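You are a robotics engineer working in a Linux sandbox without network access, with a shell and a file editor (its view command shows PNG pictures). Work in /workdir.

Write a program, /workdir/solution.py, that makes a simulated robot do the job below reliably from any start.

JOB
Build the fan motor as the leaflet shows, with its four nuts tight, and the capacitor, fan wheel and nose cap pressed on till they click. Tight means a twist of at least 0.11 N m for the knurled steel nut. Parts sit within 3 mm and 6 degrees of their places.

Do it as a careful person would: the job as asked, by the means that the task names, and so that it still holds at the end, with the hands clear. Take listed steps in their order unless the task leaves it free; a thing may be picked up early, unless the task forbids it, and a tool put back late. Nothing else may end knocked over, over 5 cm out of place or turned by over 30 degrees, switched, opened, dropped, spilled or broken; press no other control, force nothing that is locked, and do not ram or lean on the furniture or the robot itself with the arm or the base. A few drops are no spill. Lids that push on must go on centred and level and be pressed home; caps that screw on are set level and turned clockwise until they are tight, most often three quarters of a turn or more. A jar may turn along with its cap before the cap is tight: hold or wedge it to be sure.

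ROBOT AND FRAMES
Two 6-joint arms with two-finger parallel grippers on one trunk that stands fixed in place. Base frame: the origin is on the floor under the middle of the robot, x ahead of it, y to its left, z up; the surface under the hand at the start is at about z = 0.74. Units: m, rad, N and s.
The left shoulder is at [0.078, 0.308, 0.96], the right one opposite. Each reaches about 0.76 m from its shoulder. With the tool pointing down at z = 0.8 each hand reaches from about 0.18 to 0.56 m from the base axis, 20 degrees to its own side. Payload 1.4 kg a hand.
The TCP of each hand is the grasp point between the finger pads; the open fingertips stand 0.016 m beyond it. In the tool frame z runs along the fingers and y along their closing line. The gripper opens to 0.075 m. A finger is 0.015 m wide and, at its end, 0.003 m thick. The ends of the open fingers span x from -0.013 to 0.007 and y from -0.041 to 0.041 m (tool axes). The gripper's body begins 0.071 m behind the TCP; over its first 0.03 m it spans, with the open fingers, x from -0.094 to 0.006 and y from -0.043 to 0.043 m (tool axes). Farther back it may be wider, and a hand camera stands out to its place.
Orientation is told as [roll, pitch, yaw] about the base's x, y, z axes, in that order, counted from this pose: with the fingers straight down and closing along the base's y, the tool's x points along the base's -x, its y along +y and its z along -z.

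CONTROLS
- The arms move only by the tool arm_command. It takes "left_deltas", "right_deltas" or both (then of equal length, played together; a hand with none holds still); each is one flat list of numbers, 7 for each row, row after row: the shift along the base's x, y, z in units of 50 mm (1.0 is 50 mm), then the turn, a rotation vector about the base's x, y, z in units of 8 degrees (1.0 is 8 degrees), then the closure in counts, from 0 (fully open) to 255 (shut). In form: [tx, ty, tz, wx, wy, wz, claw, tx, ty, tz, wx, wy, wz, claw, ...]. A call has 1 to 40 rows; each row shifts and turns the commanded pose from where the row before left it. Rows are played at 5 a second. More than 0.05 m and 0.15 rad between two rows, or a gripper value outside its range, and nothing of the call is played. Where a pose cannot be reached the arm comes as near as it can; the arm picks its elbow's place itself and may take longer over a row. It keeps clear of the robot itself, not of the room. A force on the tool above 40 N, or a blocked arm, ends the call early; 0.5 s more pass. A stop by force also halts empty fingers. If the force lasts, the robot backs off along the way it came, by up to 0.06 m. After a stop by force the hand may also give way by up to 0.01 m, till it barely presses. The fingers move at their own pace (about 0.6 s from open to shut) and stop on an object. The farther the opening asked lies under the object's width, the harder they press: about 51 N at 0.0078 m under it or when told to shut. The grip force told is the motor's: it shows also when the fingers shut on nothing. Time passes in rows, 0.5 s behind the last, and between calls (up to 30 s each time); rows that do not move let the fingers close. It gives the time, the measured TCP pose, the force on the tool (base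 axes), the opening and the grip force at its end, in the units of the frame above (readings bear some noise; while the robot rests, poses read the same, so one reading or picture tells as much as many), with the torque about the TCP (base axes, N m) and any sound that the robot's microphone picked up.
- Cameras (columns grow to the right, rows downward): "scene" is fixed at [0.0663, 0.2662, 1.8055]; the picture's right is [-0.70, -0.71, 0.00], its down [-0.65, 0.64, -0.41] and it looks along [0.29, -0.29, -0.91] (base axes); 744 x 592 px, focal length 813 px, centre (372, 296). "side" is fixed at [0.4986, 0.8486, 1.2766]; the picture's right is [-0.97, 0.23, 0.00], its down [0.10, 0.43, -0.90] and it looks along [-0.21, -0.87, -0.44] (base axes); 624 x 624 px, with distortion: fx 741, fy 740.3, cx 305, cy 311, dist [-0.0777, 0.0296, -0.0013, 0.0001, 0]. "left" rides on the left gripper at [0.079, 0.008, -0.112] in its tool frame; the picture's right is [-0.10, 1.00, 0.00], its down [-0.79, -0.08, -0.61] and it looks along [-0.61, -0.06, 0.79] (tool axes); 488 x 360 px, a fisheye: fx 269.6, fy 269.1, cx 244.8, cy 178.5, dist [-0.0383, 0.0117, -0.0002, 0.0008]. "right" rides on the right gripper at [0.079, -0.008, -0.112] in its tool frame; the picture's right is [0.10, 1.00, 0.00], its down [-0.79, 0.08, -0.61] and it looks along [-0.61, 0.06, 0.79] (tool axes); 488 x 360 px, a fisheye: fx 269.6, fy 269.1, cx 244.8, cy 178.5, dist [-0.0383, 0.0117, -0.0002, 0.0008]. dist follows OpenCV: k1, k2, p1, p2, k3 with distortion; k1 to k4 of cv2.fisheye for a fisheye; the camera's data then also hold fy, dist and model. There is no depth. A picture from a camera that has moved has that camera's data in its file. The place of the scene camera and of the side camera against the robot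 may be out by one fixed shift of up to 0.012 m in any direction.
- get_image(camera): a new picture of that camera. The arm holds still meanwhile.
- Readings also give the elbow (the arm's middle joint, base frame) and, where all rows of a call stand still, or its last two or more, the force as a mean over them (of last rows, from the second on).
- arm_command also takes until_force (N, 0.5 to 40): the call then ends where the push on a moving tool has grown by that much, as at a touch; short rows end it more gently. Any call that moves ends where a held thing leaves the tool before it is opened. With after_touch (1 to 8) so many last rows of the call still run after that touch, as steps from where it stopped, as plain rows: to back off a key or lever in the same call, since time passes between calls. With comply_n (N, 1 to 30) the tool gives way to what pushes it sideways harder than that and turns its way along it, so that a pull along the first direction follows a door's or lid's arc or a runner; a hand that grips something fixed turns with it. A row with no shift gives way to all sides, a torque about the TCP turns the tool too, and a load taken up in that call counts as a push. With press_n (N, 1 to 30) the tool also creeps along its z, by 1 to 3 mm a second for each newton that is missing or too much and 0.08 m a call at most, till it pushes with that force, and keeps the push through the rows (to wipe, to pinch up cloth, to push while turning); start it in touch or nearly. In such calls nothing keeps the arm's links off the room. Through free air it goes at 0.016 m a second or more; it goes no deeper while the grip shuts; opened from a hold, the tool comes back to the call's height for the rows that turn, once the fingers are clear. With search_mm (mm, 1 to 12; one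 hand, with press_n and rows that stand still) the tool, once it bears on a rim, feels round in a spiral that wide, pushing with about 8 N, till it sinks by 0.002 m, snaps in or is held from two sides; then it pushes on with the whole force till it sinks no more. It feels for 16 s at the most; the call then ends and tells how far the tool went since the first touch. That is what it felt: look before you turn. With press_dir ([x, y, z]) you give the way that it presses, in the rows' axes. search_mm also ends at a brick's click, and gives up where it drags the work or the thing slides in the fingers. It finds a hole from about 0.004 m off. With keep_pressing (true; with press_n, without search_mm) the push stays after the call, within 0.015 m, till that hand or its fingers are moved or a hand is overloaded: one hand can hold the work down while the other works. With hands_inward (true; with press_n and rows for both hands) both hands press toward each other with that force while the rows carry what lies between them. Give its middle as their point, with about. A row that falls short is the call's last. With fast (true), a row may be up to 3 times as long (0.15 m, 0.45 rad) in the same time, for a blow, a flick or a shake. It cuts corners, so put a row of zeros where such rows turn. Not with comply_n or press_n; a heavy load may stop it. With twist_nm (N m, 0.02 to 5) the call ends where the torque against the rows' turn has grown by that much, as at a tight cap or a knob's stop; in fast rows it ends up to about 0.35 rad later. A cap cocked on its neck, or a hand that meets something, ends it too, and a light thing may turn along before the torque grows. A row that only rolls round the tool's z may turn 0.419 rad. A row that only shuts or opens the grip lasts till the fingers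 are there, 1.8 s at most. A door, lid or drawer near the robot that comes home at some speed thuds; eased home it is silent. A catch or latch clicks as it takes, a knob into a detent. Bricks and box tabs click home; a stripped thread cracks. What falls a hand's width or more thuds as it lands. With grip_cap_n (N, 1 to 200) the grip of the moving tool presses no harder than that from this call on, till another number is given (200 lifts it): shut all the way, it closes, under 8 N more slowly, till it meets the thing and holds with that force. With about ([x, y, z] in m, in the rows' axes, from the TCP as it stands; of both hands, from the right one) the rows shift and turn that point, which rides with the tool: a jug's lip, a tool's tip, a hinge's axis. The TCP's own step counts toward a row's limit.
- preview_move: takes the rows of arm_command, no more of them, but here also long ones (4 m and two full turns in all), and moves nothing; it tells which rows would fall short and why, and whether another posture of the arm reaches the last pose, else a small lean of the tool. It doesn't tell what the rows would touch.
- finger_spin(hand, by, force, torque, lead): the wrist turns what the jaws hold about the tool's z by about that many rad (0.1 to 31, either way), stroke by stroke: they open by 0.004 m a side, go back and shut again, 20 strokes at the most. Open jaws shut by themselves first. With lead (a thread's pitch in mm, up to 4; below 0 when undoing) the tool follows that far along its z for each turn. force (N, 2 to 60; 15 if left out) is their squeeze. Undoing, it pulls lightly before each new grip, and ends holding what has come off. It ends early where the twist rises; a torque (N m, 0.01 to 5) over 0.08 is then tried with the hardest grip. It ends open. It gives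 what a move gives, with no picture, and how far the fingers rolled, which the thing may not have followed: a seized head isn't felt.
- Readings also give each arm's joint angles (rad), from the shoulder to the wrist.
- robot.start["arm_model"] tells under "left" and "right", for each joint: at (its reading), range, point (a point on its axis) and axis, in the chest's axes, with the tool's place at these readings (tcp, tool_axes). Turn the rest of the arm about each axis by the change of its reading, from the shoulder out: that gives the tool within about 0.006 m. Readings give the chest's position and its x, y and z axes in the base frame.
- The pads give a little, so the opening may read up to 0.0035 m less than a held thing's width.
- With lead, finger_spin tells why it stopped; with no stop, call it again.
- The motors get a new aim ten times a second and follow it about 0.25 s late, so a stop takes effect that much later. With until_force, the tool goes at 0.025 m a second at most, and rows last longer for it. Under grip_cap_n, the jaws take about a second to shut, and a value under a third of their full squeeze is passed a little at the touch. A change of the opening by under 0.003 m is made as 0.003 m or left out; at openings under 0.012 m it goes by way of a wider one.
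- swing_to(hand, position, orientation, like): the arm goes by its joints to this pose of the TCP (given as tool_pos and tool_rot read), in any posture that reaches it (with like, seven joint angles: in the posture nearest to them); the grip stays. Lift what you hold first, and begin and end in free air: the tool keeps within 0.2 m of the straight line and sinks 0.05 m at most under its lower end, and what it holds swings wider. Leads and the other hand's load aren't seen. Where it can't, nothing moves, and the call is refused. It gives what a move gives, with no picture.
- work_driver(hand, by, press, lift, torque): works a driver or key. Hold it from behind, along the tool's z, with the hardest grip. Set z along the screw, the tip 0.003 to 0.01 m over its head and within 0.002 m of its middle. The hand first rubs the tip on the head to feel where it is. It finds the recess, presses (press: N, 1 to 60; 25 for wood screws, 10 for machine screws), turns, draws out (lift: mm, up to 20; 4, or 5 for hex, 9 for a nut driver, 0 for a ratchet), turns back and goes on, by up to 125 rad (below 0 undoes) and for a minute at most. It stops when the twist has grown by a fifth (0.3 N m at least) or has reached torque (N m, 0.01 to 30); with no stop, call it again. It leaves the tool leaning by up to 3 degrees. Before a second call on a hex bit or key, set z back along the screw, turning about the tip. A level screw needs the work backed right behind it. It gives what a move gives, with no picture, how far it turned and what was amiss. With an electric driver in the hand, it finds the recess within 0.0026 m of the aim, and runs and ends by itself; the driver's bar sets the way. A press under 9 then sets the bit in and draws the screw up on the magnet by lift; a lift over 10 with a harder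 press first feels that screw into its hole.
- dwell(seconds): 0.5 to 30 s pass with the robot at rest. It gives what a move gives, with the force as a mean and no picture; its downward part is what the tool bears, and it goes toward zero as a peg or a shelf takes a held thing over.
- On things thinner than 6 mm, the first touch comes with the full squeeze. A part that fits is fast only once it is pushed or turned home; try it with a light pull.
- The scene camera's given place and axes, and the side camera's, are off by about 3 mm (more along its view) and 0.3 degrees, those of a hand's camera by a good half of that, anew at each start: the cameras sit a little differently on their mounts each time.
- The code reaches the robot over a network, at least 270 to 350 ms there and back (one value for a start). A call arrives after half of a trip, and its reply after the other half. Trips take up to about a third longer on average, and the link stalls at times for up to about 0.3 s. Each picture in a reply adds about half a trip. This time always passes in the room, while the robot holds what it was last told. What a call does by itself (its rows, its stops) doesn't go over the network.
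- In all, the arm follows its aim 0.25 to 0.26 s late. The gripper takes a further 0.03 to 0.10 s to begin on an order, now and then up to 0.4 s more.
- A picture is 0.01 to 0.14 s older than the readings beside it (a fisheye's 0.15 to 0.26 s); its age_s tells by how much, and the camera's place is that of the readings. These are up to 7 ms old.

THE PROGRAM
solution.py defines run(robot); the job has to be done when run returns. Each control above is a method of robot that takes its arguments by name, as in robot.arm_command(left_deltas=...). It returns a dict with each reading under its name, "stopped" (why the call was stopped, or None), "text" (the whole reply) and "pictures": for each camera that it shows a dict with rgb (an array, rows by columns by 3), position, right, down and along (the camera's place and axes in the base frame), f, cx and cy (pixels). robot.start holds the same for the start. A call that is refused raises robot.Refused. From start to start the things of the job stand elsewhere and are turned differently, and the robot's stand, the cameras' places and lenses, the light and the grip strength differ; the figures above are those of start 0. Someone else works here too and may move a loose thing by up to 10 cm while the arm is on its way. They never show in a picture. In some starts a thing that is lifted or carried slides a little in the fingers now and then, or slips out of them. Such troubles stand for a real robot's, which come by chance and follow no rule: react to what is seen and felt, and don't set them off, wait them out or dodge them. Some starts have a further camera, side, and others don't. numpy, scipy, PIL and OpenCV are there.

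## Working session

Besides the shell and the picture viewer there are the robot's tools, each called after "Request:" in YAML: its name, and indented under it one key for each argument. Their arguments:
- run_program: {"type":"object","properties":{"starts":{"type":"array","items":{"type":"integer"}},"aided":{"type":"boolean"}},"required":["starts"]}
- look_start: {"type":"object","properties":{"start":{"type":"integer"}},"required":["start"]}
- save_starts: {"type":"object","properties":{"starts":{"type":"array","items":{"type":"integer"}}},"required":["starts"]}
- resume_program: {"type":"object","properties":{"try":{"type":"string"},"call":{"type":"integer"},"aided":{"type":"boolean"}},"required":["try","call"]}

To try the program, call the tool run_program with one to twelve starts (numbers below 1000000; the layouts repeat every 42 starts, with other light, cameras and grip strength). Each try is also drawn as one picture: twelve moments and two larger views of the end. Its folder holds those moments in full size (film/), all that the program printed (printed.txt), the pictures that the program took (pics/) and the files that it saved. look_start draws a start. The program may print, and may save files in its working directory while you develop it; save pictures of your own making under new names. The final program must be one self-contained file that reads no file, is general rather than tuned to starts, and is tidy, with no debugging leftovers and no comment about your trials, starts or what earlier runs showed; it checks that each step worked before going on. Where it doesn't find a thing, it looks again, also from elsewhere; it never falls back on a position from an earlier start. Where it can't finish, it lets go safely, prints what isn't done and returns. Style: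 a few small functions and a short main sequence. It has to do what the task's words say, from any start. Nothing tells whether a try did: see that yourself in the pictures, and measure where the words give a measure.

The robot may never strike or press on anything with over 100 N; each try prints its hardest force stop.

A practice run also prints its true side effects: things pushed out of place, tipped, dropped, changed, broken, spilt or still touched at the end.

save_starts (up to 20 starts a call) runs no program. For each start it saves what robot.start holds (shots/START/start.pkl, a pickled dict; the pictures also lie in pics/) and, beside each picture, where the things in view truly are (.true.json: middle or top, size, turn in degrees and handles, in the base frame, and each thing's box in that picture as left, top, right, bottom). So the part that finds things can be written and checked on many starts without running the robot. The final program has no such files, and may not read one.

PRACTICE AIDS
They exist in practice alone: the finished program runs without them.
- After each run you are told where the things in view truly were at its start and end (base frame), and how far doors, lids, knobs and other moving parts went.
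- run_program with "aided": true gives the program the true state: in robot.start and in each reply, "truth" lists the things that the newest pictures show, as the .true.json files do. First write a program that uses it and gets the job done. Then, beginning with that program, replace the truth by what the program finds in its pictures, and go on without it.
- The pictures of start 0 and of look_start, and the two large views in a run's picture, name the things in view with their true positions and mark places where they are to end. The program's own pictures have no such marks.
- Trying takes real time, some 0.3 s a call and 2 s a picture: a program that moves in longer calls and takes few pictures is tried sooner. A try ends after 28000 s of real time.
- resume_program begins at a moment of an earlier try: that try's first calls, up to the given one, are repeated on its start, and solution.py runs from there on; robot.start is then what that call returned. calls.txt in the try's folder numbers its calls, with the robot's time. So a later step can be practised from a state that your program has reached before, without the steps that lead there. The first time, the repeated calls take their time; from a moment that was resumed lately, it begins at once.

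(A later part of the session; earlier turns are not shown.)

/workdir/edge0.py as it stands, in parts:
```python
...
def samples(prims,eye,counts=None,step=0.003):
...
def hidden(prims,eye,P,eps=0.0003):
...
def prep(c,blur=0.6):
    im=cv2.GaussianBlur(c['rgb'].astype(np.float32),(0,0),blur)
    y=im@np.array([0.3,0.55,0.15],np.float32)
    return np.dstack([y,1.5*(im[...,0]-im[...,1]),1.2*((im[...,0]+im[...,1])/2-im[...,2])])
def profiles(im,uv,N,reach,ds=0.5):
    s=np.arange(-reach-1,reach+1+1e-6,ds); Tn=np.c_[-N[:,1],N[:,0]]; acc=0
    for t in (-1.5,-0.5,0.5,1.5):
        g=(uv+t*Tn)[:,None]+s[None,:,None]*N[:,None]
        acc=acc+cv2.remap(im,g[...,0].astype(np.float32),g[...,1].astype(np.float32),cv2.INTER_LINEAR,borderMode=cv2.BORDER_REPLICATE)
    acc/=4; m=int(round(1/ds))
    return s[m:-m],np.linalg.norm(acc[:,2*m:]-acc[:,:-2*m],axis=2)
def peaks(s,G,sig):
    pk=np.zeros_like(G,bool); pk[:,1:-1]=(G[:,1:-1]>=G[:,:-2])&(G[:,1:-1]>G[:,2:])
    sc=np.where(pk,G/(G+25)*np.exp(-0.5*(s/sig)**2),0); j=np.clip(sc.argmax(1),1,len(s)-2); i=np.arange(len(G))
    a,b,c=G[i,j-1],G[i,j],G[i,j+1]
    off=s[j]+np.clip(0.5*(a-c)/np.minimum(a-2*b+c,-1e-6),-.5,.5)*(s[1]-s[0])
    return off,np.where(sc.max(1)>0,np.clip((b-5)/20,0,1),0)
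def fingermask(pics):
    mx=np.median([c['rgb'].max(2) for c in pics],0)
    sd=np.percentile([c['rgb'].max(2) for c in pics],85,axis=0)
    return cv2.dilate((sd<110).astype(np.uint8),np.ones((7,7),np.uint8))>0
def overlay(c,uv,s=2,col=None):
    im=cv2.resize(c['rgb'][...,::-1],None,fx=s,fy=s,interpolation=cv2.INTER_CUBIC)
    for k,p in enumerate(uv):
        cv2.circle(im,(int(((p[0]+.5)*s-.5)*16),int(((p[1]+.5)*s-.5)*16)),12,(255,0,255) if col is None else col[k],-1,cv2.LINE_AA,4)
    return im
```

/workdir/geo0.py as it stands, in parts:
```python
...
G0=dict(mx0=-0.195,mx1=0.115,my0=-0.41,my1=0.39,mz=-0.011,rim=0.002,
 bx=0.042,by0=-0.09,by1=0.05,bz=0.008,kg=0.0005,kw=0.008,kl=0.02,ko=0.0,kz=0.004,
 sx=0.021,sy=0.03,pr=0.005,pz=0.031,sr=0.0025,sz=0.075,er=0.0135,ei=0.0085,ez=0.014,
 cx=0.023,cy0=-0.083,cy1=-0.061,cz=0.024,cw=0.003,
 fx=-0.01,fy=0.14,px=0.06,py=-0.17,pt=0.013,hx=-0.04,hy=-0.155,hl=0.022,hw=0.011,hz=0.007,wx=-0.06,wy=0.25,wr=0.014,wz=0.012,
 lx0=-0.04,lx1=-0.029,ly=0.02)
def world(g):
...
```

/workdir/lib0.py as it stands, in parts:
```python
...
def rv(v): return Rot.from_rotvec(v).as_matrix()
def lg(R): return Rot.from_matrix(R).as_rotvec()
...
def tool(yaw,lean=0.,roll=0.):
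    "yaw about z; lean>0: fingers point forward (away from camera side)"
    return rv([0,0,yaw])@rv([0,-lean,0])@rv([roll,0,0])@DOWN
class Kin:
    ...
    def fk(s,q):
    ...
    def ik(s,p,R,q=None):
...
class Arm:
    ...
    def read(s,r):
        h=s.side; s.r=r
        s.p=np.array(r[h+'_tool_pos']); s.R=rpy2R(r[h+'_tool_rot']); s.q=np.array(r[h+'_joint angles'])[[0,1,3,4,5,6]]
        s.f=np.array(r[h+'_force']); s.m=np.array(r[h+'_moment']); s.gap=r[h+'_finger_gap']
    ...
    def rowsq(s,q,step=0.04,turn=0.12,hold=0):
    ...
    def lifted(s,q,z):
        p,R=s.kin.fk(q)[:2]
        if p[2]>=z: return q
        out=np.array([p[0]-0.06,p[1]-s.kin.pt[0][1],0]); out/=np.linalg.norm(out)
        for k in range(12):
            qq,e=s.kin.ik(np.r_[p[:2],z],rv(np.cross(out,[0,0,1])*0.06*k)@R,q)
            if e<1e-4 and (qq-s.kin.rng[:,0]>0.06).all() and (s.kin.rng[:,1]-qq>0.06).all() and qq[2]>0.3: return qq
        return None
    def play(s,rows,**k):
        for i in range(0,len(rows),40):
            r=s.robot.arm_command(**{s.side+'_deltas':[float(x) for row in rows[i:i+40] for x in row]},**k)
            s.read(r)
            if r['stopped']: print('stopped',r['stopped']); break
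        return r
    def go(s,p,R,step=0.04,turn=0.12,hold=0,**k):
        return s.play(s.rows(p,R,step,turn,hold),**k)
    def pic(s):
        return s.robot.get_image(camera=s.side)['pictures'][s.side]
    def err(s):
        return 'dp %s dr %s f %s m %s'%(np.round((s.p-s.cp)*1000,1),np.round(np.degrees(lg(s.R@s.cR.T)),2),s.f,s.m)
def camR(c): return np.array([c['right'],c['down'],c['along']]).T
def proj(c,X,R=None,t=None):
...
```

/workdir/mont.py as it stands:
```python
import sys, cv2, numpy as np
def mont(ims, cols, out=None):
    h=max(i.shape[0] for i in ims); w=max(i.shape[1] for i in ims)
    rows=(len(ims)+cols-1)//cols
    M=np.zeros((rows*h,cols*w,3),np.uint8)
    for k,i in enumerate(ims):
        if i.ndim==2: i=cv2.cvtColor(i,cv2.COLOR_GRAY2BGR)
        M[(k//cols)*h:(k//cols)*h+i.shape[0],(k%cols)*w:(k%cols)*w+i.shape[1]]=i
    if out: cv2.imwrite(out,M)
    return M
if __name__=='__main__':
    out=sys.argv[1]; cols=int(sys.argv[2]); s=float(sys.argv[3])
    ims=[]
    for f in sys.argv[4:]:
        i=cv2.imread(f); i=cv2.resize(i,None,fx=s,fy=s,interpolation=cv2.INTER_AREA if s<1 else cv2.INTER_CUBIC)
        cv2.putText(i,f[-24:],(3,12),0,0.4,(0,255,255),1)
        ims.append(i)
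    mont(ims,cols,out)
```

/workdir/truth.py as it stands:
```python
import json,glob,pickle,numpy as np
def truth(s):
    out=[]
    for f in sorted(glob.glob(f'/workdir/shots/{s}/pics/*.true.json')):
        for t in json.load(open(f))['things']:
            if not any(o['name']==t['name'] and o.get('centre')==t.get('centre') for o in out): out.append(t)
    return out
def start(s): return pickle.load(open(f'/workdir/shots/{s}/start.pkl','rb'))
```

View /workdir/v/a.png

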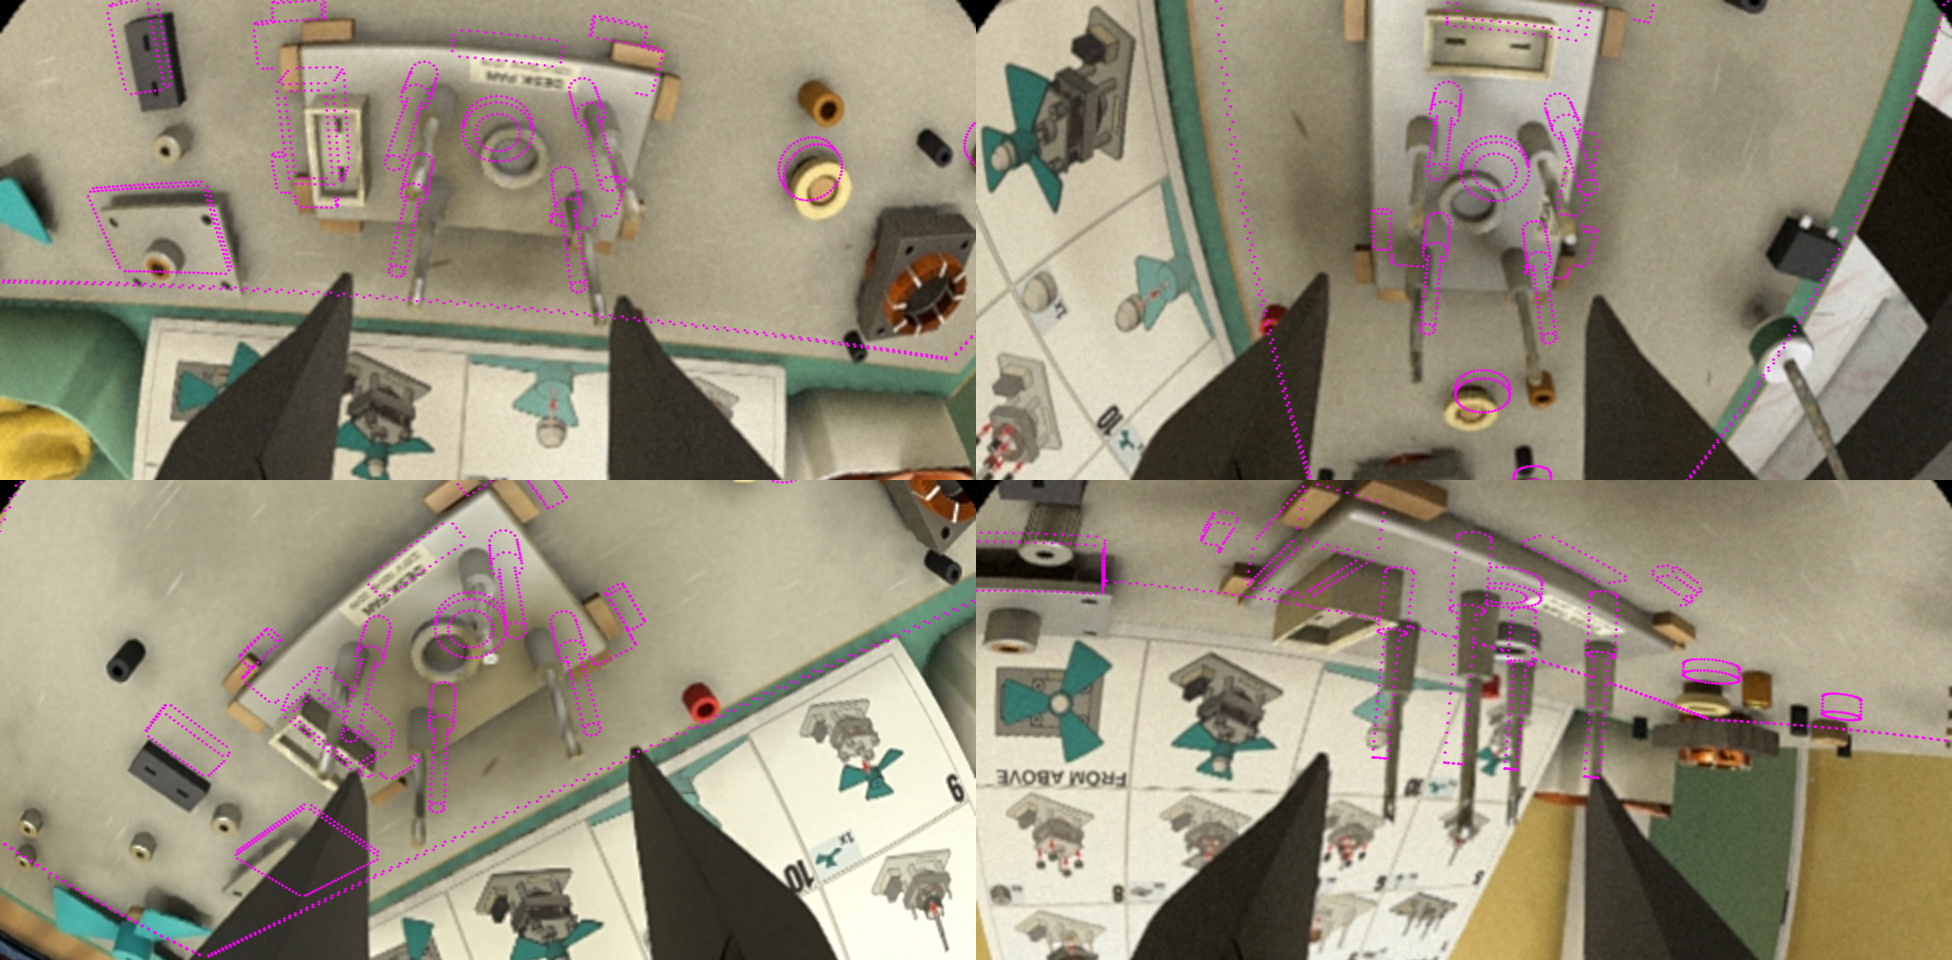

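```bash
cd /workdir; cat >> edge0.py <<'E'
def visible(c,W,R,t,mask,counts=None):
    X,T,I,C=samples(W,t,counts)
    uv=proj(c,X,R,t); d=proj(c,X+T*1e-4,R,t)-uv; L=np.linalg.norm(d,axis=1); d/=L[:,None]+1e-12
    ok=(uv[:,0]>4)&(uv[:,0]<483)&(uv[:,1]>4)&(uv[:,1]<355)&(np.hypot(uv[:,0]-244,uv[:,1]-178)<268)&(((X-t)@R)[:,2]>0)&(L>0.03)
    k=np.where(ok)[0]; k=k[~mask[uv[k,1].astype(int),uv[k,0].astype(int)]]; k=k[~hidden(W,t,X[k])]
    return k,X[k],uv[k],np.c_[-d[k,1],d[k,0]],I[k],C
def coarse(c,im,W,R,t,mask,reach=30):
    k,X,uv,N,I,_=visible(c,W,R,t,mask)
    b=cv2.GaussianBlur(im,(0,0),1.0); gx=cv2.Sobel(b,-1,1,0)/4; gy=cv2.Sobel(b,-1,0,1)/4
    A=np.arange(8)*np.pi/8; G=np.array([np.linalg.norm(gx*np.cos(a)+gy*np.sin(a),axis=2) for a in A])
    G=G/(G+15); G=G-np.roll(G,4,0)*0.7; G=np.array([cv2.GaussianBlur(g,(0,0),1.2) for g in G]); G[:,mask]=0
    o=np.round(np.arctan2(N[:,1],N[:,0])/(np.pi/8)).astype(int)%8; best=(-1e9,)
    for roll in np.radians(np.arange(-4,4.1,1)):
      for dz in (-0.008,0,0.008):
        R2=R@rv([0,0,roll]); t2=t+R[:,2]*dz; u=np.round(proj(c,X,R2,t2)).astype(int)
        Gp=np.pad(G,((0,0),(reach+60,)*2,(reach+60,)*2)) if best[0]<-1e8 else Gp
        S=sum(Gp[a,y+60:y+61+2*reach,x+60:x+61+2*reach] for a,(x,y) in zip(o,u))
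        j=np.unravel_index(S.argmax(),S.shape)
        if S.max()>best[0]: best=(S.max(),R2@rv([(j[0]-reach)/270,-(j[1]-reach)/270,0]),t2)
    return best[1:]
def refine(c,im,W,R,t,mask,sigs=(5,4,3,2.5,2,1.5,1.2,1)):
    for sig in sigs:
        k,X,uv,N,I,_=visible(c,W,R,t,mask)
        off,w=peaks(*profiles(im,uv,N,int(2.5*sig+1)),sig)
        J=np.array([((proj(c,X,rv(e[3:]*5)@R,t+e[:3])-uv)*N).sum(1)/1e-5 for e in np.eye(6)*1e-5]).T
        d=np.zeros(6)
        for it in range(4):
            r=off-J@d; ww=w/(1+(r/(0.5*sig))**2)**2
            d=np.linalg.solve(J.T@(J*ww[:,None])+np.eye(6)*3e4,J.T@(ww*off))
        R=rv(d[3:]*5)@R; t=t+d[:3]
    return R,t,(w*(abs(r)<0.7)).sum()/len(w),len(w)
E
cat > ba0.py <<'E'
from geo0 import *
from mont import mont
import sys
P=pickle.load(open('runs/006_start0/pics.pkl','rb'))
B=np.array([0.439,-0.01,0.751]); g=dict(G0); g['sz']=0.082; W=world(g)
masks={h:fingermask([p[1] for p in P if p[6]==h]) for h in ('left','right')}
idx=[i for i,p in enumerate(P) if p[0] in ('base','plate','felt','nut','cap','core','fan','rotor')]
pose={}; IM={i:prep(P[i][1]) for i in idx}
for i in idx:
    c=P[i][1]; m=masks[P[i][6]]
    R,t=coarse(c,IM[i],W,camR(c),c['position']-B,m); R,t,q,n=refine(c,IM[i],W,R,t,m); pose[i]=(R,t)
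keys=[k for k in g if k not in ('px','py','mz')]
for outer,sig in enumerate((3,3,2.5,2,2,1.5,1.5,1.2,1,1,1)):
    H=np.eye(len(keys))*1e6; b=np.zeros(len(keys)); W=world(g)
    for i in idx:
        c=P[i][1]; m=masks[P[i][6]]; R,t,q,n=refine(c,IM[i],W,*pose[i],m,(sig,sig)); pose[i]=(R,t)
        k,X,uv,N,I,C=visible(c,W,R,t,m); off,w=peaks(*profiles(IM[i],uv,N,int(2.5*sig+1)),sig); w=w/(1+(off/(0.7*sig))**2)**2
        J=np.array([((proj(c,X,rv(e[3:]*5)@R,t+e[:3])-uv)*N).sum(1)/1e-5 for e in np.eye(6)*1e-5]).T
        K=np.array([((proj(c,samples(world({**g,a:g[a]+1e-5}),t,C)[0][k],R,t)-uv)*N).sum(1)/1e-5 for a in keys]).T
        A=np.linalg.inv(J.T@(J*w[:,None])+np.eye(6)*3e4); KJ=K.T@(J*w[:,None])
        H+=K.T@(K*w[:,None])-KJ@A@KJ.T; b+=K.T@(w*off)-KJ@A@(J.T@(w*off))
    d=np.linalg.solve(H,b)
    for a,x in zip(keys,d): g[a]+=x
print({k:round(float(v)*1000,1) for k,v in g.items()})
W=world(g); ims=[]
for i in idx:
    c=P[i][1]; m=masks[P[i][6]]; R,t,q,n=refine(c,IM[i],W,*pose[i],m,(1,1)); pose[i]=(R,t)
    E=R@camR(c).T; tcp=t+B+E@(P[i][3]-c['position'])
    print(i,P[i][0],P[i][6][0],'q %.2f n %d'%(q,n),'tcp err',np.round((tcp-P[i][3])*1000,1),'rot',np.round(np.degrees(lg(E)),2),'tool',np.round(np.degrees(P[i][4].T@lg(E)),2))
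    if i in (0,3,36,10): ims.append(overlay(c,visible(c,W,R,t,m)[2],3)[:620,230:1200])
mont(ims,2,'v/a.png'); pickle.dump((g,pose),open('ba0.pkl','wb'))
E
time python3 ba0.py
```

```text
{'mx0': -194.2, 'mx1': 113.1, 'my0': -408.1, 'my1': 389.8, 'mz': -11.0, 'rim': 0.0, 'bx': 42.5, 'by0': -86.6, 'by1': 51.9, 'bz': 9.9, 'kg': 0.9, 'kw': 7.5, 'kl': 19.6, 'ko': 1.4, 'kz': 5.5, 'sx': 21.0, 'sy': 30.0, 'pr': 5.7, 'pz': 34.7, 'sr': 2.2, 'sz': 82.3, 'er': 12.9, 'ei': 8.8, 'ez': 16.8, 'cx': 21.4, 'cy0': -79.9, 'cy1': -57.8, 'cz': 24.7, 'cw': 2.4, 'fx': -10.4, 'fy': 139.8, 'px': 60.0, 'py': -170.0, 'pt': 13.3, 'hx': -40.0, 'hy': -155.5, 'hl': 21.5, 'hw': 10.5, 'hz': 7.5, 'wx': -60.5, 'wy': 250.4, 'wr': 13.8, 'wz': 13.5, 'lx0': -40.3, 'lx1': -29.5, 'ly': 20.1}
0 base r q 0.65 n 1207 tcp err [-2.7 -6.9 -3.3] rot [-0.41  3.01 -0.54] tool [0.52 3.01 0.42]
1 base r q 0.53 n 1149 tcp err [-3.6 -8.1 -2.2] rot [-0.81  3.57 -0.74] tool [-0.83  3.51  0.97]
2 base r q 0.62 n 936 tcp err [-3.6 -8.9 -3.5] rot [-0.61  3.48 -0.52] tool [-2.47  2.29  1.2 ]
3 base r q 0.63 n 982 tcp err [ -2.1 -11.8  -4. ] rot [-0.72  3.82 -0.9 ] tool [-3.61  0.76  1.53]
4 base r q 0.51 n 1023 tcp err [-4.3 -8.1 -3.2] rot [-2.71  2.56 -0.63] tool [-3.18  1.39  1.49]
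5 base r q 0.63 n 1072 tcp err [ 0.  -8.2 -4.2] rot [-0.62  2.92 -1.03] tool [2.19 2.22 0.49]
6 base r q 0.64 n 1123 tcp err [ 0.7 -6.5 -2.2] rot [-0.48  3.1  -0.89] tool [3.03 1.15 0.37]
7 base r q 0.63 n 1137 tcp err [-5.6 -9.1 -6.4] rot [-0.81  2.93 -0.2 ] tool [-0.49  2.94  0.61]
8 base r q 0.70 n 1125 tcp err [-1.9 -8.7 -8.8] rot [-0.77  2.01  0.69] tool [ 0.06  2.02 -1.02]
9 base r q 0.47 n 1004 tcp err [-2.7 -7.8 -9.1] rot [-0.06  4.8   0.27] tool [-3.1   2.5   2.69]
10 base r q 0.62 n 993 tcp err [ -2.3  -7.9 -12.5] rot [-0.8   2.91  1.26] tool [-1.61  2.84  0.26]
20 plate r q 0.73 n 787 tcp err [-2.9 -2.8  1. ] rot [ 0.99  2.76 -1.21] tool [-1.    2.75  1.22]
21 fan r q 0.83 n 495 tcp err [-1.1  3.3 -0.3] rot [ 2.38  2.15 -1.04] tool [-2.37  2.16  1.03]
22 plate r q 0.38 n 630 tcp err [-11.2  -5.   -2.1] rot [-0.82  3.39 -3.48] tool [2.84 3.4  2.15]
23 fan r q 0.70 n 427 tcp err [-2.2  2.2 -7.9] rot [2.85 1.96 0.73] tool [-2.64  1.98  1.27]
24 plate r q 0.56 n 773 tcp err [-3.8 -2.8 -3.3] rot [1.53 3.26 0.04] tool [-2.1   0.33  2.9 ]
25 fan r q 0.52 n 709 tcp err [1.3 2.8 2.3] rot [ 3.38  2.34 -0.36] tool [-1.85 -1.76  3.24]
29 nut r q 0.70 n 936 tcp err [-2.4 -0.6  0.7] rot [ 0.95  2.22 -0.98] tool [-0.96  2.22  0.96]
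30 nut r q 0.62 n 803 tcp err [-3.7 -2.8 -7.1] rot [1.11 2.49 0.14] tool [-1.99  1.62  0.94]
31 nut r q 0.61 n 1017 tcp err [-3.8 -0.6 -3.1] rot [2.16 2.98 0.39] tool [-2.46 -0.33  2.75]
32 cap r q 0.64 n 920 tcp err [ -3.3 -14.4  -6.7] rot [-1.23  2.22 -0.01] tool [-1.24  2.17  0.44]
33 cap r q 0.70 n 848 tcp err [ -3.6 -13.3  -6.9] rot [-0.86  2.77 -0.1 ] tool [-2.23  0.9   1.62]
34 cap r q 0.67 n 989 tcp err [ -3.1 -12.5 -11.1] rot [-1.31  2.85  0.63] tool [-1.58  2.56  1.08]
35 base l q 0.67 n 1201 tcp err [ 2.7  5.9 -3.8] rot [ 4.33  0.98 -1.02] tool [-3.93  0.99  2.06]
36 base l q 0.64 n 1004 tcp err [ 2.   4.7 -4.1] rot [ 4.34  0.85 -0.9 ] tool [-3.01  2.88  1.71]
37 base l q 0.63 n 1079 tcp err [ 1.7  4.6 -4.1] rot [ 4.18  1.28 -1.06] tool [-0.72  4.25  1.28]
38 base l q 0.63 n 1017 tcp err [ 1.5  6.6 -3.2] rot [ 4.16  1.28 -1.06] tool [1.42 4.17 0.83]
39 base l q 0.64 n 1138 tcp err [ 2.9  6.5 -2.7] rot [ 4.34  0.93 -1.23] tool [-3.77 -1.34  2.27]
40 base l q 0.57 n 985 tcp err [ 5.5  5.  -9.2] rot [ 3.93  2.1  -0.19] tool [-1.43  3.96  1.47]
41 base l q 0.40 n 1011 tcp err [  4.8   5.8 -13. ] rot [3.16 2.08 1.4 ] tool [-1.92  3.51  0.5 ]
42 core l q 0.86 n 450 tcp err [ 1.6 -0.5  1.9] rot [ 2.59  2.55 -1.39] tool [-2.58  2.55  1.42]
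43 felt l q 0.74 n 962 tcp err [2.2 2.9 0.6] rot [ 3.33  1.44 -1.49] tool [-3.32  1.45  1.5 ]
44 core l q 0.72 n 943 tcp err [-0.9 -0.7 -3.8] rot [ 2.51  2.12 -0.46] tool [-0.75  3.09  0.96]
45 felt l q 0.75 n 610 tcp err [ 0.7  4.2 -5.2] rot [ 3.37  1.09 -0.6 ] tool [-1.77  2.63  1.68]
46 core l q 0.62 n 588 tcp err [ 0.2 -5.4 -5.7] rot [1.32 2.3  0.03] tool [ 0.74  2.3  -1.1 ]
47 felt l q 0.62 n 808 tcp err [ 0.4  0.8 -7. ] rot [2.41 2.46 0.47] tool [ 0.16  3.31 -1.05]
48 rotor l q 0.67 n 985 tcp err [ 3.   8.1 -7.9] rot [ 4.26 -0.24 -0.3 ] tool [-1.86  3.58  1.42]
49 rotor l q 0.64 n 1084 tcp err [  6.3   5.6 -11.7] rot [3.65 1.17 0.39] tool [-0.79  3.75  0.46]
real	3m43.392s
user	4m22.364s
sys	0m3.382s
```

View /workdir/v/a.png

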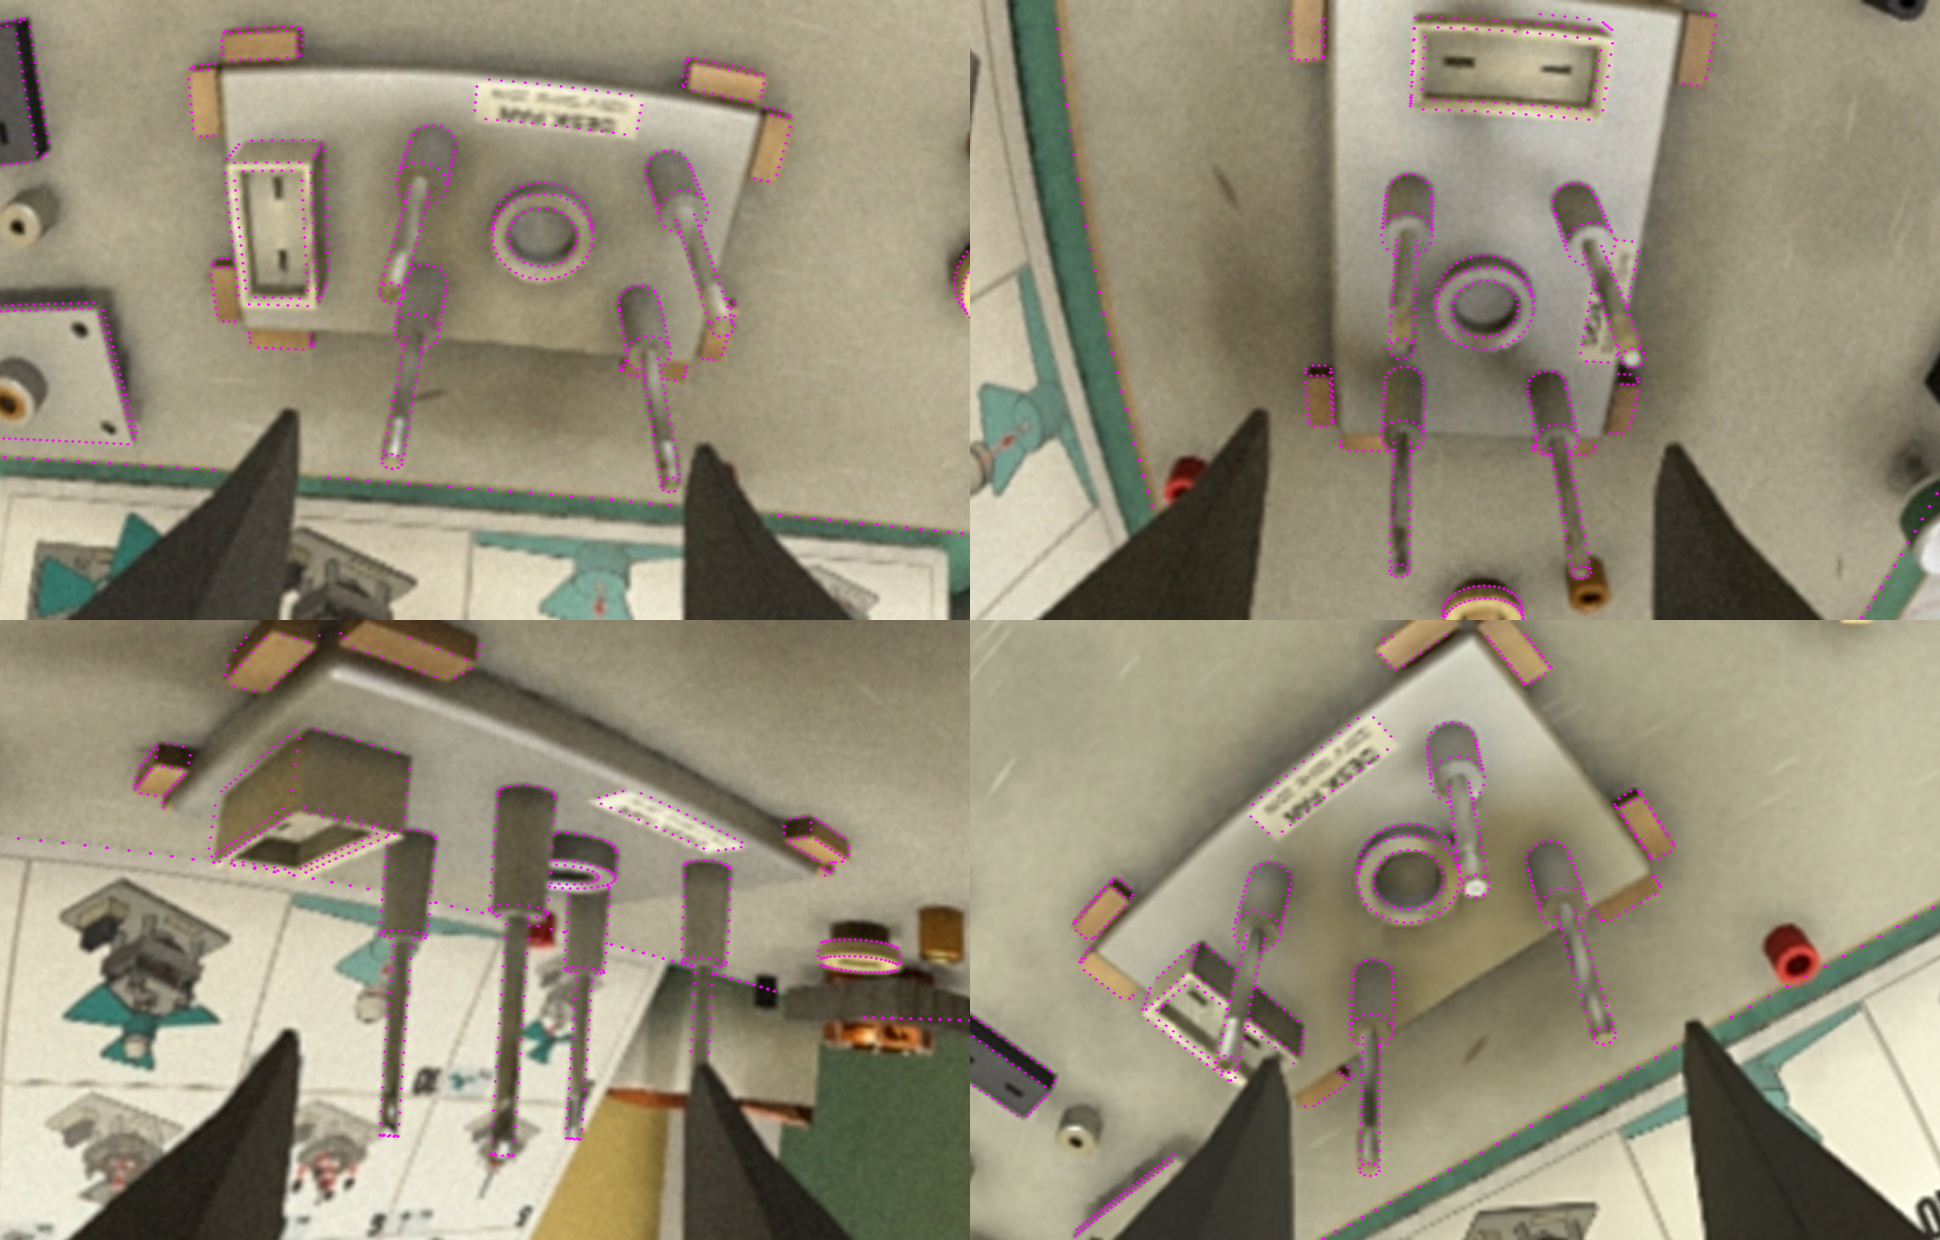

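```bash
cd /workdir; cat > cal0.py <<'E'
from geo0 import *
from truth import start
from scipy.optimize import least_squares
P=pickle.load(open('runs/006_start0/pics.pkl','rb')); g,pose=pickle.load(open('ba0.pkl','rb'))
B=np.array([0.439,-0.01,0.751]); st=start(0)
def grav(k,q):
    p,R,J,PP=k.fk(q); A=J[3:].T
    coms=[(1,(PP[1]+PP[2])/2,1.4),(2,(PP[2]+PP[3])/2,1.0),(3,(PP[3]+PP[4])/2,0.45),(4,PP[5],0.35),(5,p+R@[-0.04,0,-0.09],0.6)]
    return np.array([sum(m*np.cross(c-PP[j],[0,0,-9.81])@A[j] for i,c,m in coms if i>=j) for j in range(6)])
for h in ('right','left'):
    k=Kin(st,h); idx=[i for i in pose if P[i][6]==h and i not in (22,9,41,8,46)]
    Rm=Rot.from_matrix([P[i][4].T@camR(P[i][1]) for i in idx]).mean().as_matrix(); tm=np.mean([P[i][4].T@(P[i][1]['position']-P[i][3]) for i in idx],0)
    for mode in ('off','off+grav','off+grav+base'):
        def res(x,show=False):
            out=[]
            for i in idx:
                q=P[i][2]; dq=x[:6]+(x[12:18]*grav(k,q) if 'grav' in mode else 0)
                p0,R0=k.fk(q)[:2]; p,R=k.fk(q+dq)[:2]
                c=P[i][1]; E=R@R0.T
                Rc=E@camR(c)@rv(x[6:9]); tc=p+E@(c['position']-p0)+R@x[9:12]
                if 'base' in mode: Rb=rv(x[21:24]); Rc=Rb@Rc; tc=B+Rb@(tc-B)+x[18:21]
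                Rt,tt=pose[i]; tt=tt+B
                e=np.r_[(tt+Rt[:,2]*0.14-tc-Rc[:,2]*0.14)*1000,np.degrees(lg(Rt@Rc.T))*3]; out.append(e)
                if show: print(i,P[i][0],np.round(e[:3],1),np.round(e[3:]/3,2), np.round(grav(k,q),1))
            return np.r_[np.ravel(out),x[:6]/0.05,x[6:9]/0.003,x[9:12]/0.0015,x[12:18]/0.02,x[18:21]/0.005,x[21:24]/0.01]
        r=least_squares(res,np.zeros(24),x_scale=1e-3,loss='soft_l1')
        e=r.fun[:6*len(idx)].reshape(-1,6)
        print(h,mode,'rms',np.round(np.sqrt((e**2).mean(0))/[1,1,1,3,3,3],2),'\n  off',np.round(np.degrees(r.x[:6]),2),'cam',np.round(np.degrees(r.x[6:9]),2),np.round(r.x[9:12]*1000,1),'grav',np.round(np.degrees(r.x[12:18]),2),'base',np.round(r.x[18:21]*1000,1),np.round(np.degrees(r.x[21:]),2))
    res(r.x,True)
E
python3 cal0.py
```

```text
right off rms [3.19 4.   2.27 0.65 0.44 0.28] 
  off [-0.98  1.07 -1.07  2.69 -1.4   0.01] cam [-0.05  0.3   0.19] [-0.  -0.3 -0.1] grav [0. 0. 0. 0. 0. 0.] base [0. 0. 0.] [0. 0. 0.]
right off+grav rms [2.19 3.82 1.44 0.73 0.64 0.3 ] 
  off [-1.07  2.13 -2.52  2.13 -1.34 -0.05] cam [-0.02  0.29  0.14] [-0.   0.3 -0.9] grav [ 0.   -0.1   0.31  0.7  -1.78 -0.  ] base [0. 0. 0.] [0. 0. 0.]
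right off+grav+base rms [0.83 1.06 0.92 0.49 0.34 0.21] 
  off [-0.65 -0.29  0.59  2.36 -1.92  0.97] cam [-0.    0.04 -0.  ] [ 0.2  1.3 -1.4] grav [0.   0.06 0.01 0.38 0.63 0.  ] base [11.3 -1.6  0.9] [-0.05 -1.    0.6 ]
0 base [0.  0.8 0.6] [-0.03  0.05  0.08] [ 0.  10.9  5.   0.4 -0.1  0. ]
1 base [0.1 0.3 1.8] [-0.37  0.51 -0.2 ] [ 0.  10.8  5.1  0.4 -0.   0. ]
2 base [0.7 0.5 0.3] [-0.08  0.33  0.05] [ 0.  10.9  5.1  0.4  0.   0. ]
3 base [ 1.7 -1.4 -0.6] [ 0.02  0.74 -0.06] [ 0.  11.4  4.9  0.2  0.1  0. ]
4 base [-1.   3.  -0.3] [-1.99 -0.52  0.37] [ 0.  11.2  4.8  0.1  0.1 -0. ]
5 base [ 1.3 -0.6 -0.6] [-0.26  0.12 -0.19] [ 0.  11.1  4.9  0.2 -0.1  0. ]
6 base [0.8 0.9 0.6] [-0.15  0.36  0.17] [ 0.  11.2  4.8  0.1 -0.1 -0. ]
7 base [-1.6 -0.1  1.7] [-0.34 -0.14 -0.43] [ 0.   8.4  5.   0.9 -0.   0. ]
10 base [-0.   0.  -0.2] [-0.04 -0.01  0.16] [ 0.   6.5  3.8  1.3 -0.   0. ]
20 plate [-1.3 -1.2  0.5] [-0.03 -0.05 -0.17] [ 0.  11.9  4.8  0.1  0.  -0. ]
21 fan [-0.3  0.5 -1. ] [ 0.25 -0.06 -0.01] [ 0.  10.4  4.6  0.1 -0.   0. ]
23 fan [-0.1 -1.2 -1.1] [ 0.44 -0.28  0.29] [0.  5.7 4.2 1.  0.  0. ]
24 plate [ 0.4 -1.2  0.2] [-0.31  0.13 -0.33] [0.  8.  4.  0.8 0.3 0. ]
25 fan [ 0.7 -0.8  0.9] [0.1  0.53 0.13] [0.  8.  3.8 0.2 0.4 0. ]
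29 nut [-0.2  1.7 -0.1] [ 0.07 -0.38  0.07] [0.  7.7 4.1 0.  0.  0. ]
30 nut [ 0.9  0.9 -1.6] [ 0.13 -0.34  0.14] [0.  4.3 4.2 0.7 0.  0. ]
31 nut [-0.3  0.1  0.5] [0.13 0.22 0.09] [0.  3.8 3.2 0.7 0.3 0. ]
32 cap [-0.7 -0.5 -1.2] [ 0.19 -0.5   0.36] [0.  6.4 4.6 0.5 0.  0. ]
33 cap [ 0.   0.1 -1. ] [ 0.23 -0.28  0.  ] [0.  5.2 4.4 0.7 0.2 0. ]
34 cap [-0.7 -0.5  0.8] [ 0.03  0.08 -0.25] [0.  3.1 3.8 1.2 0.1 0. ]
left off rms [2.54 3.02 4.38 0.37 0.54 0.2 ] 
  off [ 0.14  1.74 -1.94  3.14  2.5  -1.18] cam [ 0.03 -0.31 -0.08] [-4.6 -2.2 -0.8] grav [0. 0. 0. 0. 0. 0.] base [0. 0. 0.] [0. 0. 0.]
left off+grav rms [2.44 2.59 2.9  0.51 0.59 0.18] 
  off [ 0.09  2.95 -3.03  2.63  2.18 -1.32] cam [ 0.08 -0.05  0.01] [-3.8 -2.2 -1.6] grav [-0.   -0.1   0.21  0.46 -1.4   0.  ] base [0. 0. 0.] [0. 0. 0.]
left off+grav+base rms [1.02 0.54 0.53 0.14 0.42 0.17] 
  off [ 0.56 -0.04  0.63  2.75  1.65 -0.48] cam [-0.14 -0.06 -0.01] [-0.9 -1.2  0.1] grav [-0.    0.03 -0.01  0.17  0.06 -0.  ] base [14.9 -2.3  1.2] [ 0.54 -0.73 -0.19]
35 base [-0.3  0.4  0.1] [ 0.13 -0.   -0.07] [ 0.  11.3  5.   0.3 -0.1 -0. ]
36 base [-0.2 -0.4 -0.1] [ 0.23 -0.16 -0.03] [ 0.  11.2  5.1  0.4 -0.   0. ]
37 base [ 0.4 -0.4 -0.2] [ 0.15  0.23 -0.16] [ 0.  11.3  5.1  0.4  0.   0. ]
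38 base [ 0.2  1.3 -0.5] [0.12 0.25 0.05] [ 0.  11.7  4.9  0.2  0.1 -0. ]
39 base [-0.5  0.4  0.9] [ 0.06 -0.06 -0.12] [ 0.  11.4  4.9  0.2 -0.1 -0. ]
40 base [ 3.  -0.5 -0.6] [-0.13  1.07 -0.01] [ 0.   8.2  4.9  1.  -0.   0. ]
42 core [ 0.7  0.1 -0. ] [-0.16  0.12 -0.11] [ 0.  10.7  4.6  0.1 -0.   0. ]
43 felt [ 0.5 -0.7  0.4] [-0.14 -0.33 -0.22] [ 0.  10.2  4.4  0.1  0.   0. ]
44 core [-0.3  0.1 -0. ] [-0.12 -0.34  0.01] [ 0.   7.4  4.4  0.7  0.1 -0. ]
45 felt [-0.3 -0.2 -0.1] [-0.21 -0.57 -0.18] [ 0.   6.9  4.3  0.8  0.  -0. ]
47 felt [-0.7  0.7  1.1] [-0.13  0.24  0.46] [ 0.   6.   3.2  0.9  0.3 -0. ]
48 rotor [-1.4 -0.2 -0.8] [ 0.13 -0.6   0.11] [ 0.   4.1  5.   0.7  0.1 -0. ]
49 rotor [ 0.9 -0.2  0.1] [-0.02  0.25  0.19] [0.  1.1 5.1 1.2 0.1 0. ]
```

```bash
cd /workdir; cat > exp2.py <<'E'
PICS=[]
def snap(a,tag):
    c=a.pic(); PICS.append((tag,c,a.q,a.p,a.R,a.cq.copy(),a.side,a.gap,a.f,a.m))
def run(robot):
    R=Arm(robot,'right'); L=Arm(robot,'left')
    Rt=tool(np.radians(30),np.radians(25)); q0,e=R.kin.ik(np.array([0.439,-0.01,0.79])-Rt@[0.012,0,0.075],Rt)
    R.play(R.rowsq(R.lifted(q0,0.94))+R.rowsq(q0,hold=2)); snap(R,'0')
    for j in range(6):
        for s in (1,-1):
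            d=np.zeros(6); d[j]=s*0.05
            R.play(R.rowsq(q0+d,hold=1)+R.rowsq(q0,step=0.004,turn=0.015,hold=1)); snap(R,'j%d%+d'%(j,s)); print(j,s,np.round(R.q-R.cq,3),R.err())
    for ax in range(3):
        p0,R0=R.kin.fk(q0)[:2]; out=[]
        for k in list(range(0,8))+list(range(8,-8,-1))+list(range(-8,1)):
            R.go(p0+np.eye(3)[ax]*k*0.0007,R0); out.append('%.1f:%s'%(k*0.7,np.round((R.p-p0)*1000,1)))
        print('axis',ax,' '.join(out))
    for k in range(3):
        R.read(robot.dwell(seconds=2)); print(R.err())
    for c in (50,100,150,200,220,240,255,200,0):
        R.claw=c; R.play([[0]*6+[c]]*4); print(c,R.gap,R.r['right_grip_force']); snap(R,'claw%d'%c)
    # the right gripper seen by the left camera
    Rt=tool(0,np.radians(25)); p=np.array([0.40,-0.03,0.93]); q,e=R.kin.ik(p,Rt); R.claw=150; R.play(R.rowsq(q,hold=2))
    for yaw,lean in ((-90,50),):
        Rl=tool(np.radians(yaw),np.radians(lean)); ql,e=L.kin.ik(p+[0,0.16,0.06],Rl); print(e,ql); L.play(L.rowsq(ql,hold=2))
    for yaw in (0,45,90):
        q,e=R.kin.ik(p,tool(np.radians(yaw),np.radians(25))); R.play(R.rowsq(q,hold=2)); snap(L,'grip%d'%yaw); snap(R,'gripR%d'%yaw)
        robot.get_image(camera='side')
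    pickle.dump(PICS,open('pics.pkl','wb'))
E
cat lib0.py exp2.py > solution.py
```

```text
(no output)
```

Request:
run_program:
  starts: [0]

```text
start 0: the program ran to its end; ended at 195 s after 160 calls; force stops 0; side effects: none; picture: runs/007_start0/film.png
truly, at the start (base frame, m): bronze bush middle [0.39, 0.113, 0.759], turned -14.0 degrees; oil felt ring middle [0.429, 0.13, 0.762], turned -90.0 degrees; wound motor core middle [0.461, 0.219, 0.769], turned -161.0 degrees; motor rotor middle [0.268, 0.05, 0.813], turned -2.0 degrees; red shaft collar middle [0.534, 0.065, 0.757], turned -142.0 degrees; black stud sleeve middle [0.376, 0.287, 0.76], turned 177.0 degrees; black stud sleeve middle [0.388, 0.188, 0.76], turned 121.0 degrees; black stud sleeve middle [0.528, 0.22, 0.76], turned -109.0 degrees; black stud sleeve middle [0.345, -0.114, 0.76], turned 4.0 degrees; bearing plate middle [0.499, -0.18, 0.769], turned -90.0 degrees; knurled steel nut middle [0.439, -0.163, 0.758], turned -180.0 degrees; knurled steel nut middle [0.338, -0.192, 0.758], turned -153.0 degrees; knurled steel nut middle [0.339, -0.277, 0.758], turned -167.0 degrees; knurled steel nut middle [0.345, -0.323, 0.758], turned 122.0 degrees; black run capacitor middle [0.262, -0.001, 0.758], turned -169.0 degrees; teal fan wheel middle [0.455, -0.332, 0.77], turned 81.0 degrees
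truly, at the end (base frame, m): bronze bush middle [0.39, 0.113, 0.759], turned -14.0 degrees; oil felt ring middle [0.429, 0.13, 0.762], turned -90.0 degrees; wound motor core middle [0.461, 0.219, 0.769], turned -161.0 degrees; motor rotor middle [0.268, 0.05, 0.813], turned -2.0 degrees; red shaft collar middle [0.534, 0.065, 0.757], turned -142.0 degrees; black stud sleeve middle [0.376, 0.287, 0.76], turned 177.0 degrees; black stud sleeve middle [0.388, 0.188, 0.76], turned 121.0 degrees; black stud sleeve middle [0.528, 0.22, 0.76], turned -109.0 degrees; black stud sleeve middle [0.345, -0.114, 0.76], turned 4.0 degrees; bearing plate middle [0.499, -0.18, 0.769], turned -90.0 degrees; knurled steel nut middle [0.439, -0.163, 0.758], turned -180.0 degrees; knurled steel nut middle [0.338, -0.192, 0.758], turned -153.0 degrees; knurled steel nut middle [0.339, -0.277, 0.758], turned -167.0 degrees; knurled steel nut middle [0.345, -0.323, 0.758], turned 122.0 degrees; black run capacitor middle [0.262, -0.001, 0.758], turned -169.0 degrees; teal fan wheel middle [0.455, -0.332, 0.77], turned 81.0 degrees
 0.6] 0.7:[0.6 0.2 0.5] 1.4:[1.  0.1 0.6] 2.1:[1.9 0.2 0.5] 2.8:[2.8 0.4 0.6] 3.5:[3.6 0.9 0.7] 4.2:[4.9 0.4 0.3] 4.9:[5.5 1.  0.4] 5.6:[6.3 0.2 0.5] 4.9:[5.9 0.7 0.5] 4.2:[ 4.6  0.1 -0.7] 3.5:[ 4.5  0.1 -0.7] 2.8:[ 1.9 -1.  -2. ] 2.1:[ 1.6 -0.6 -1.8] 1.4:[ 1.1 -0.5 -2.4] 0.7:[ 0.2 -0.8 -1.4] 0.0:[ 0.1 -0.8 -1.4] -0.7:[-1.  -0.7 -1.5] -1.4:[-2.4 -1.2 -2.1] -2.1:[-3.  -0.7 -1.2] -2.8:[-4.4 -1.3 -1.7] -3.5:[-4.5 -1.3 -1.8] -4.2:[-4.5 -1.3 -1.8] -4.9:[-5.5 -1.2 -2. ] -5.6:[-7.  -1.4 -2.5] -4.9:[-6.7 -1.1 -2.2] -4.2:[-5.1  0.3 -1. ] -3.5:[-3.7  0.4 -0.4] -2.8:[-3.6  0.4 -0.4] -2.1:[-2.   0.8  0.5] -1.4:[-1.5  1.3  0.3] -0.7:[-0.8  0.6  0.2] 0.0:[0.3 0.7 1.1]
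axis 1 0.0:[0.3 0.7 1.1] 0.7:[0.4 0.7 1.1] 1.4:[1.1 1.4 0.4] 2.1:[0.7 2.1 0.4] 2.8:[1.1 2.8 0.3] 3.5:[0.7 3.1 0.4] 4.2:[0.6 4.2 0.7] 4.9:[0.7 5.1 0.4] 5.6:[0.8 5.2 0.5] 4.9:[0.8 5.2 0.5] 4.2:[0.9 5.1 0.5] 3.5:[0.9 5.1 0.5] 2.8:[ 0.1  4.3 -0.7] 2.1:[ 0.2  3.  -0.9] 1.4:[ 0.2  3.  -1. ] 0.7:[-1.1  2.1 -1.9] 0.0:[-1.9  0.3 -2.3] -0.7:[-1.1 -0.6 -2.4] -1.4:[-1.2 -1.1 -1.3] -2.1:[-1.3 -2.2 -1.7] -2.8:[-1.3 -2.3 -1.8] -3.5:[-1.7 -3.6 -2.1] -4.2:[-1.3 -4.1 -1.7] -4.9:[-1.4 -5.5 -1.7] -5.6:[-1.1 -5.7 -1.7] -4.9:[-1.1 -5.7 -1.7] -4.2:[-1.1 -5.2 -1.7] -3.5:[-1.4 -4.  -1.2] -2.8:[-1.1 -3.7 -1.2] -2.1:[-0.3 -2.1 -0.4] -1.4:[-0.3 -2.  -0.4] -0.7:[-0.2 -0.7  0.1] 0.0:[-0.2 -0.7  0.1]
axis 2 0.0:[-0.1 -0.6  0.1] 0.7:[-0.1 -0.6  0.2] 1.4:[0.5 1.  1.9] 2.1:[0.5 0.8 1.8] 2.8:[0.7 0.4 1.8] 3.5:[ 0.4 -0.1  1.9] 4.2:[0.5 0.2 3. ] 4.9:[1.1 0.2 4. ] 5.6:[1.2 0.1 4.1] 4.9:[1.2 0.1 4.2] 4.2:[0.2 0.2 3.5] 3.5:[0.3 0.  3.2] 2.8:[-0.2 -0.3  2.8] 2.1:[-0.3 -0.8  1.7] 1.4:[ 0.  -0.5  1.8] 0.7:[-0.3  0.2  1. ] 0.0:[-0.5  0.   0.6] -0.7:[-0.3  0.1  0.1] -1.4:[-0.3  0.1 -0. ] -2.1:[-0.7 -0.4 -1.5] -2.8:[-0.4 -0.4 -2.5] -3.5:[-0.9 -0.5 -3.7] -4.2:[-0.9 -0.5 -3.7] -4.9:[-0.9 -0.5 -3.8] -5.6:[-0.4 -0.3 -4.4] -4.9:[-0.4 -0.4 -4.4] -4.2:[-0.4 -0.5 -4.2] -3.5:[-0.7 -0.1 -4.1] -2.8:[-0.6 -0.1 -3.9] -2.1:[-0.5  0.1 -3.7] -1.4:[-0.3  0.3 -3. ] -0.7:[ 0.3  0.3 -1.7] 0.0:[ 0.4  0.4 -1.6]
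dp [ 0.5  0.5 -1.4] dr [-0.01  0.02  0.19] f [ 0.1 -0.7 -1.5] m [ 0.   -0.03  0.  ]
dp [ 0.6  0.5 -1.2] dr [-0.01  0.02  0.19] f [-0.9 -0.4 -0.7] m [ 0.03 -0.04  0.  ]
dp [ 0.7  0.8 -1.2] dr [-0.01  0.02  0.19] f [-0.3  0.7 -1. ] m [ 0.   -0.03  0.03]
50 0.06 0.2
100 0.046 0.0
150 0.0312 0.0
200 0.016 0.1
220 0.01 0.2
240 0.004 0.0
255 0.0 39.6
200 0.016 0.0
0 0.0752 0.1
5.350320583938035e-08 [ 0.20591249  0.22176751  1.64957431  1.03115801  0.72295186 -1.25657843]
```

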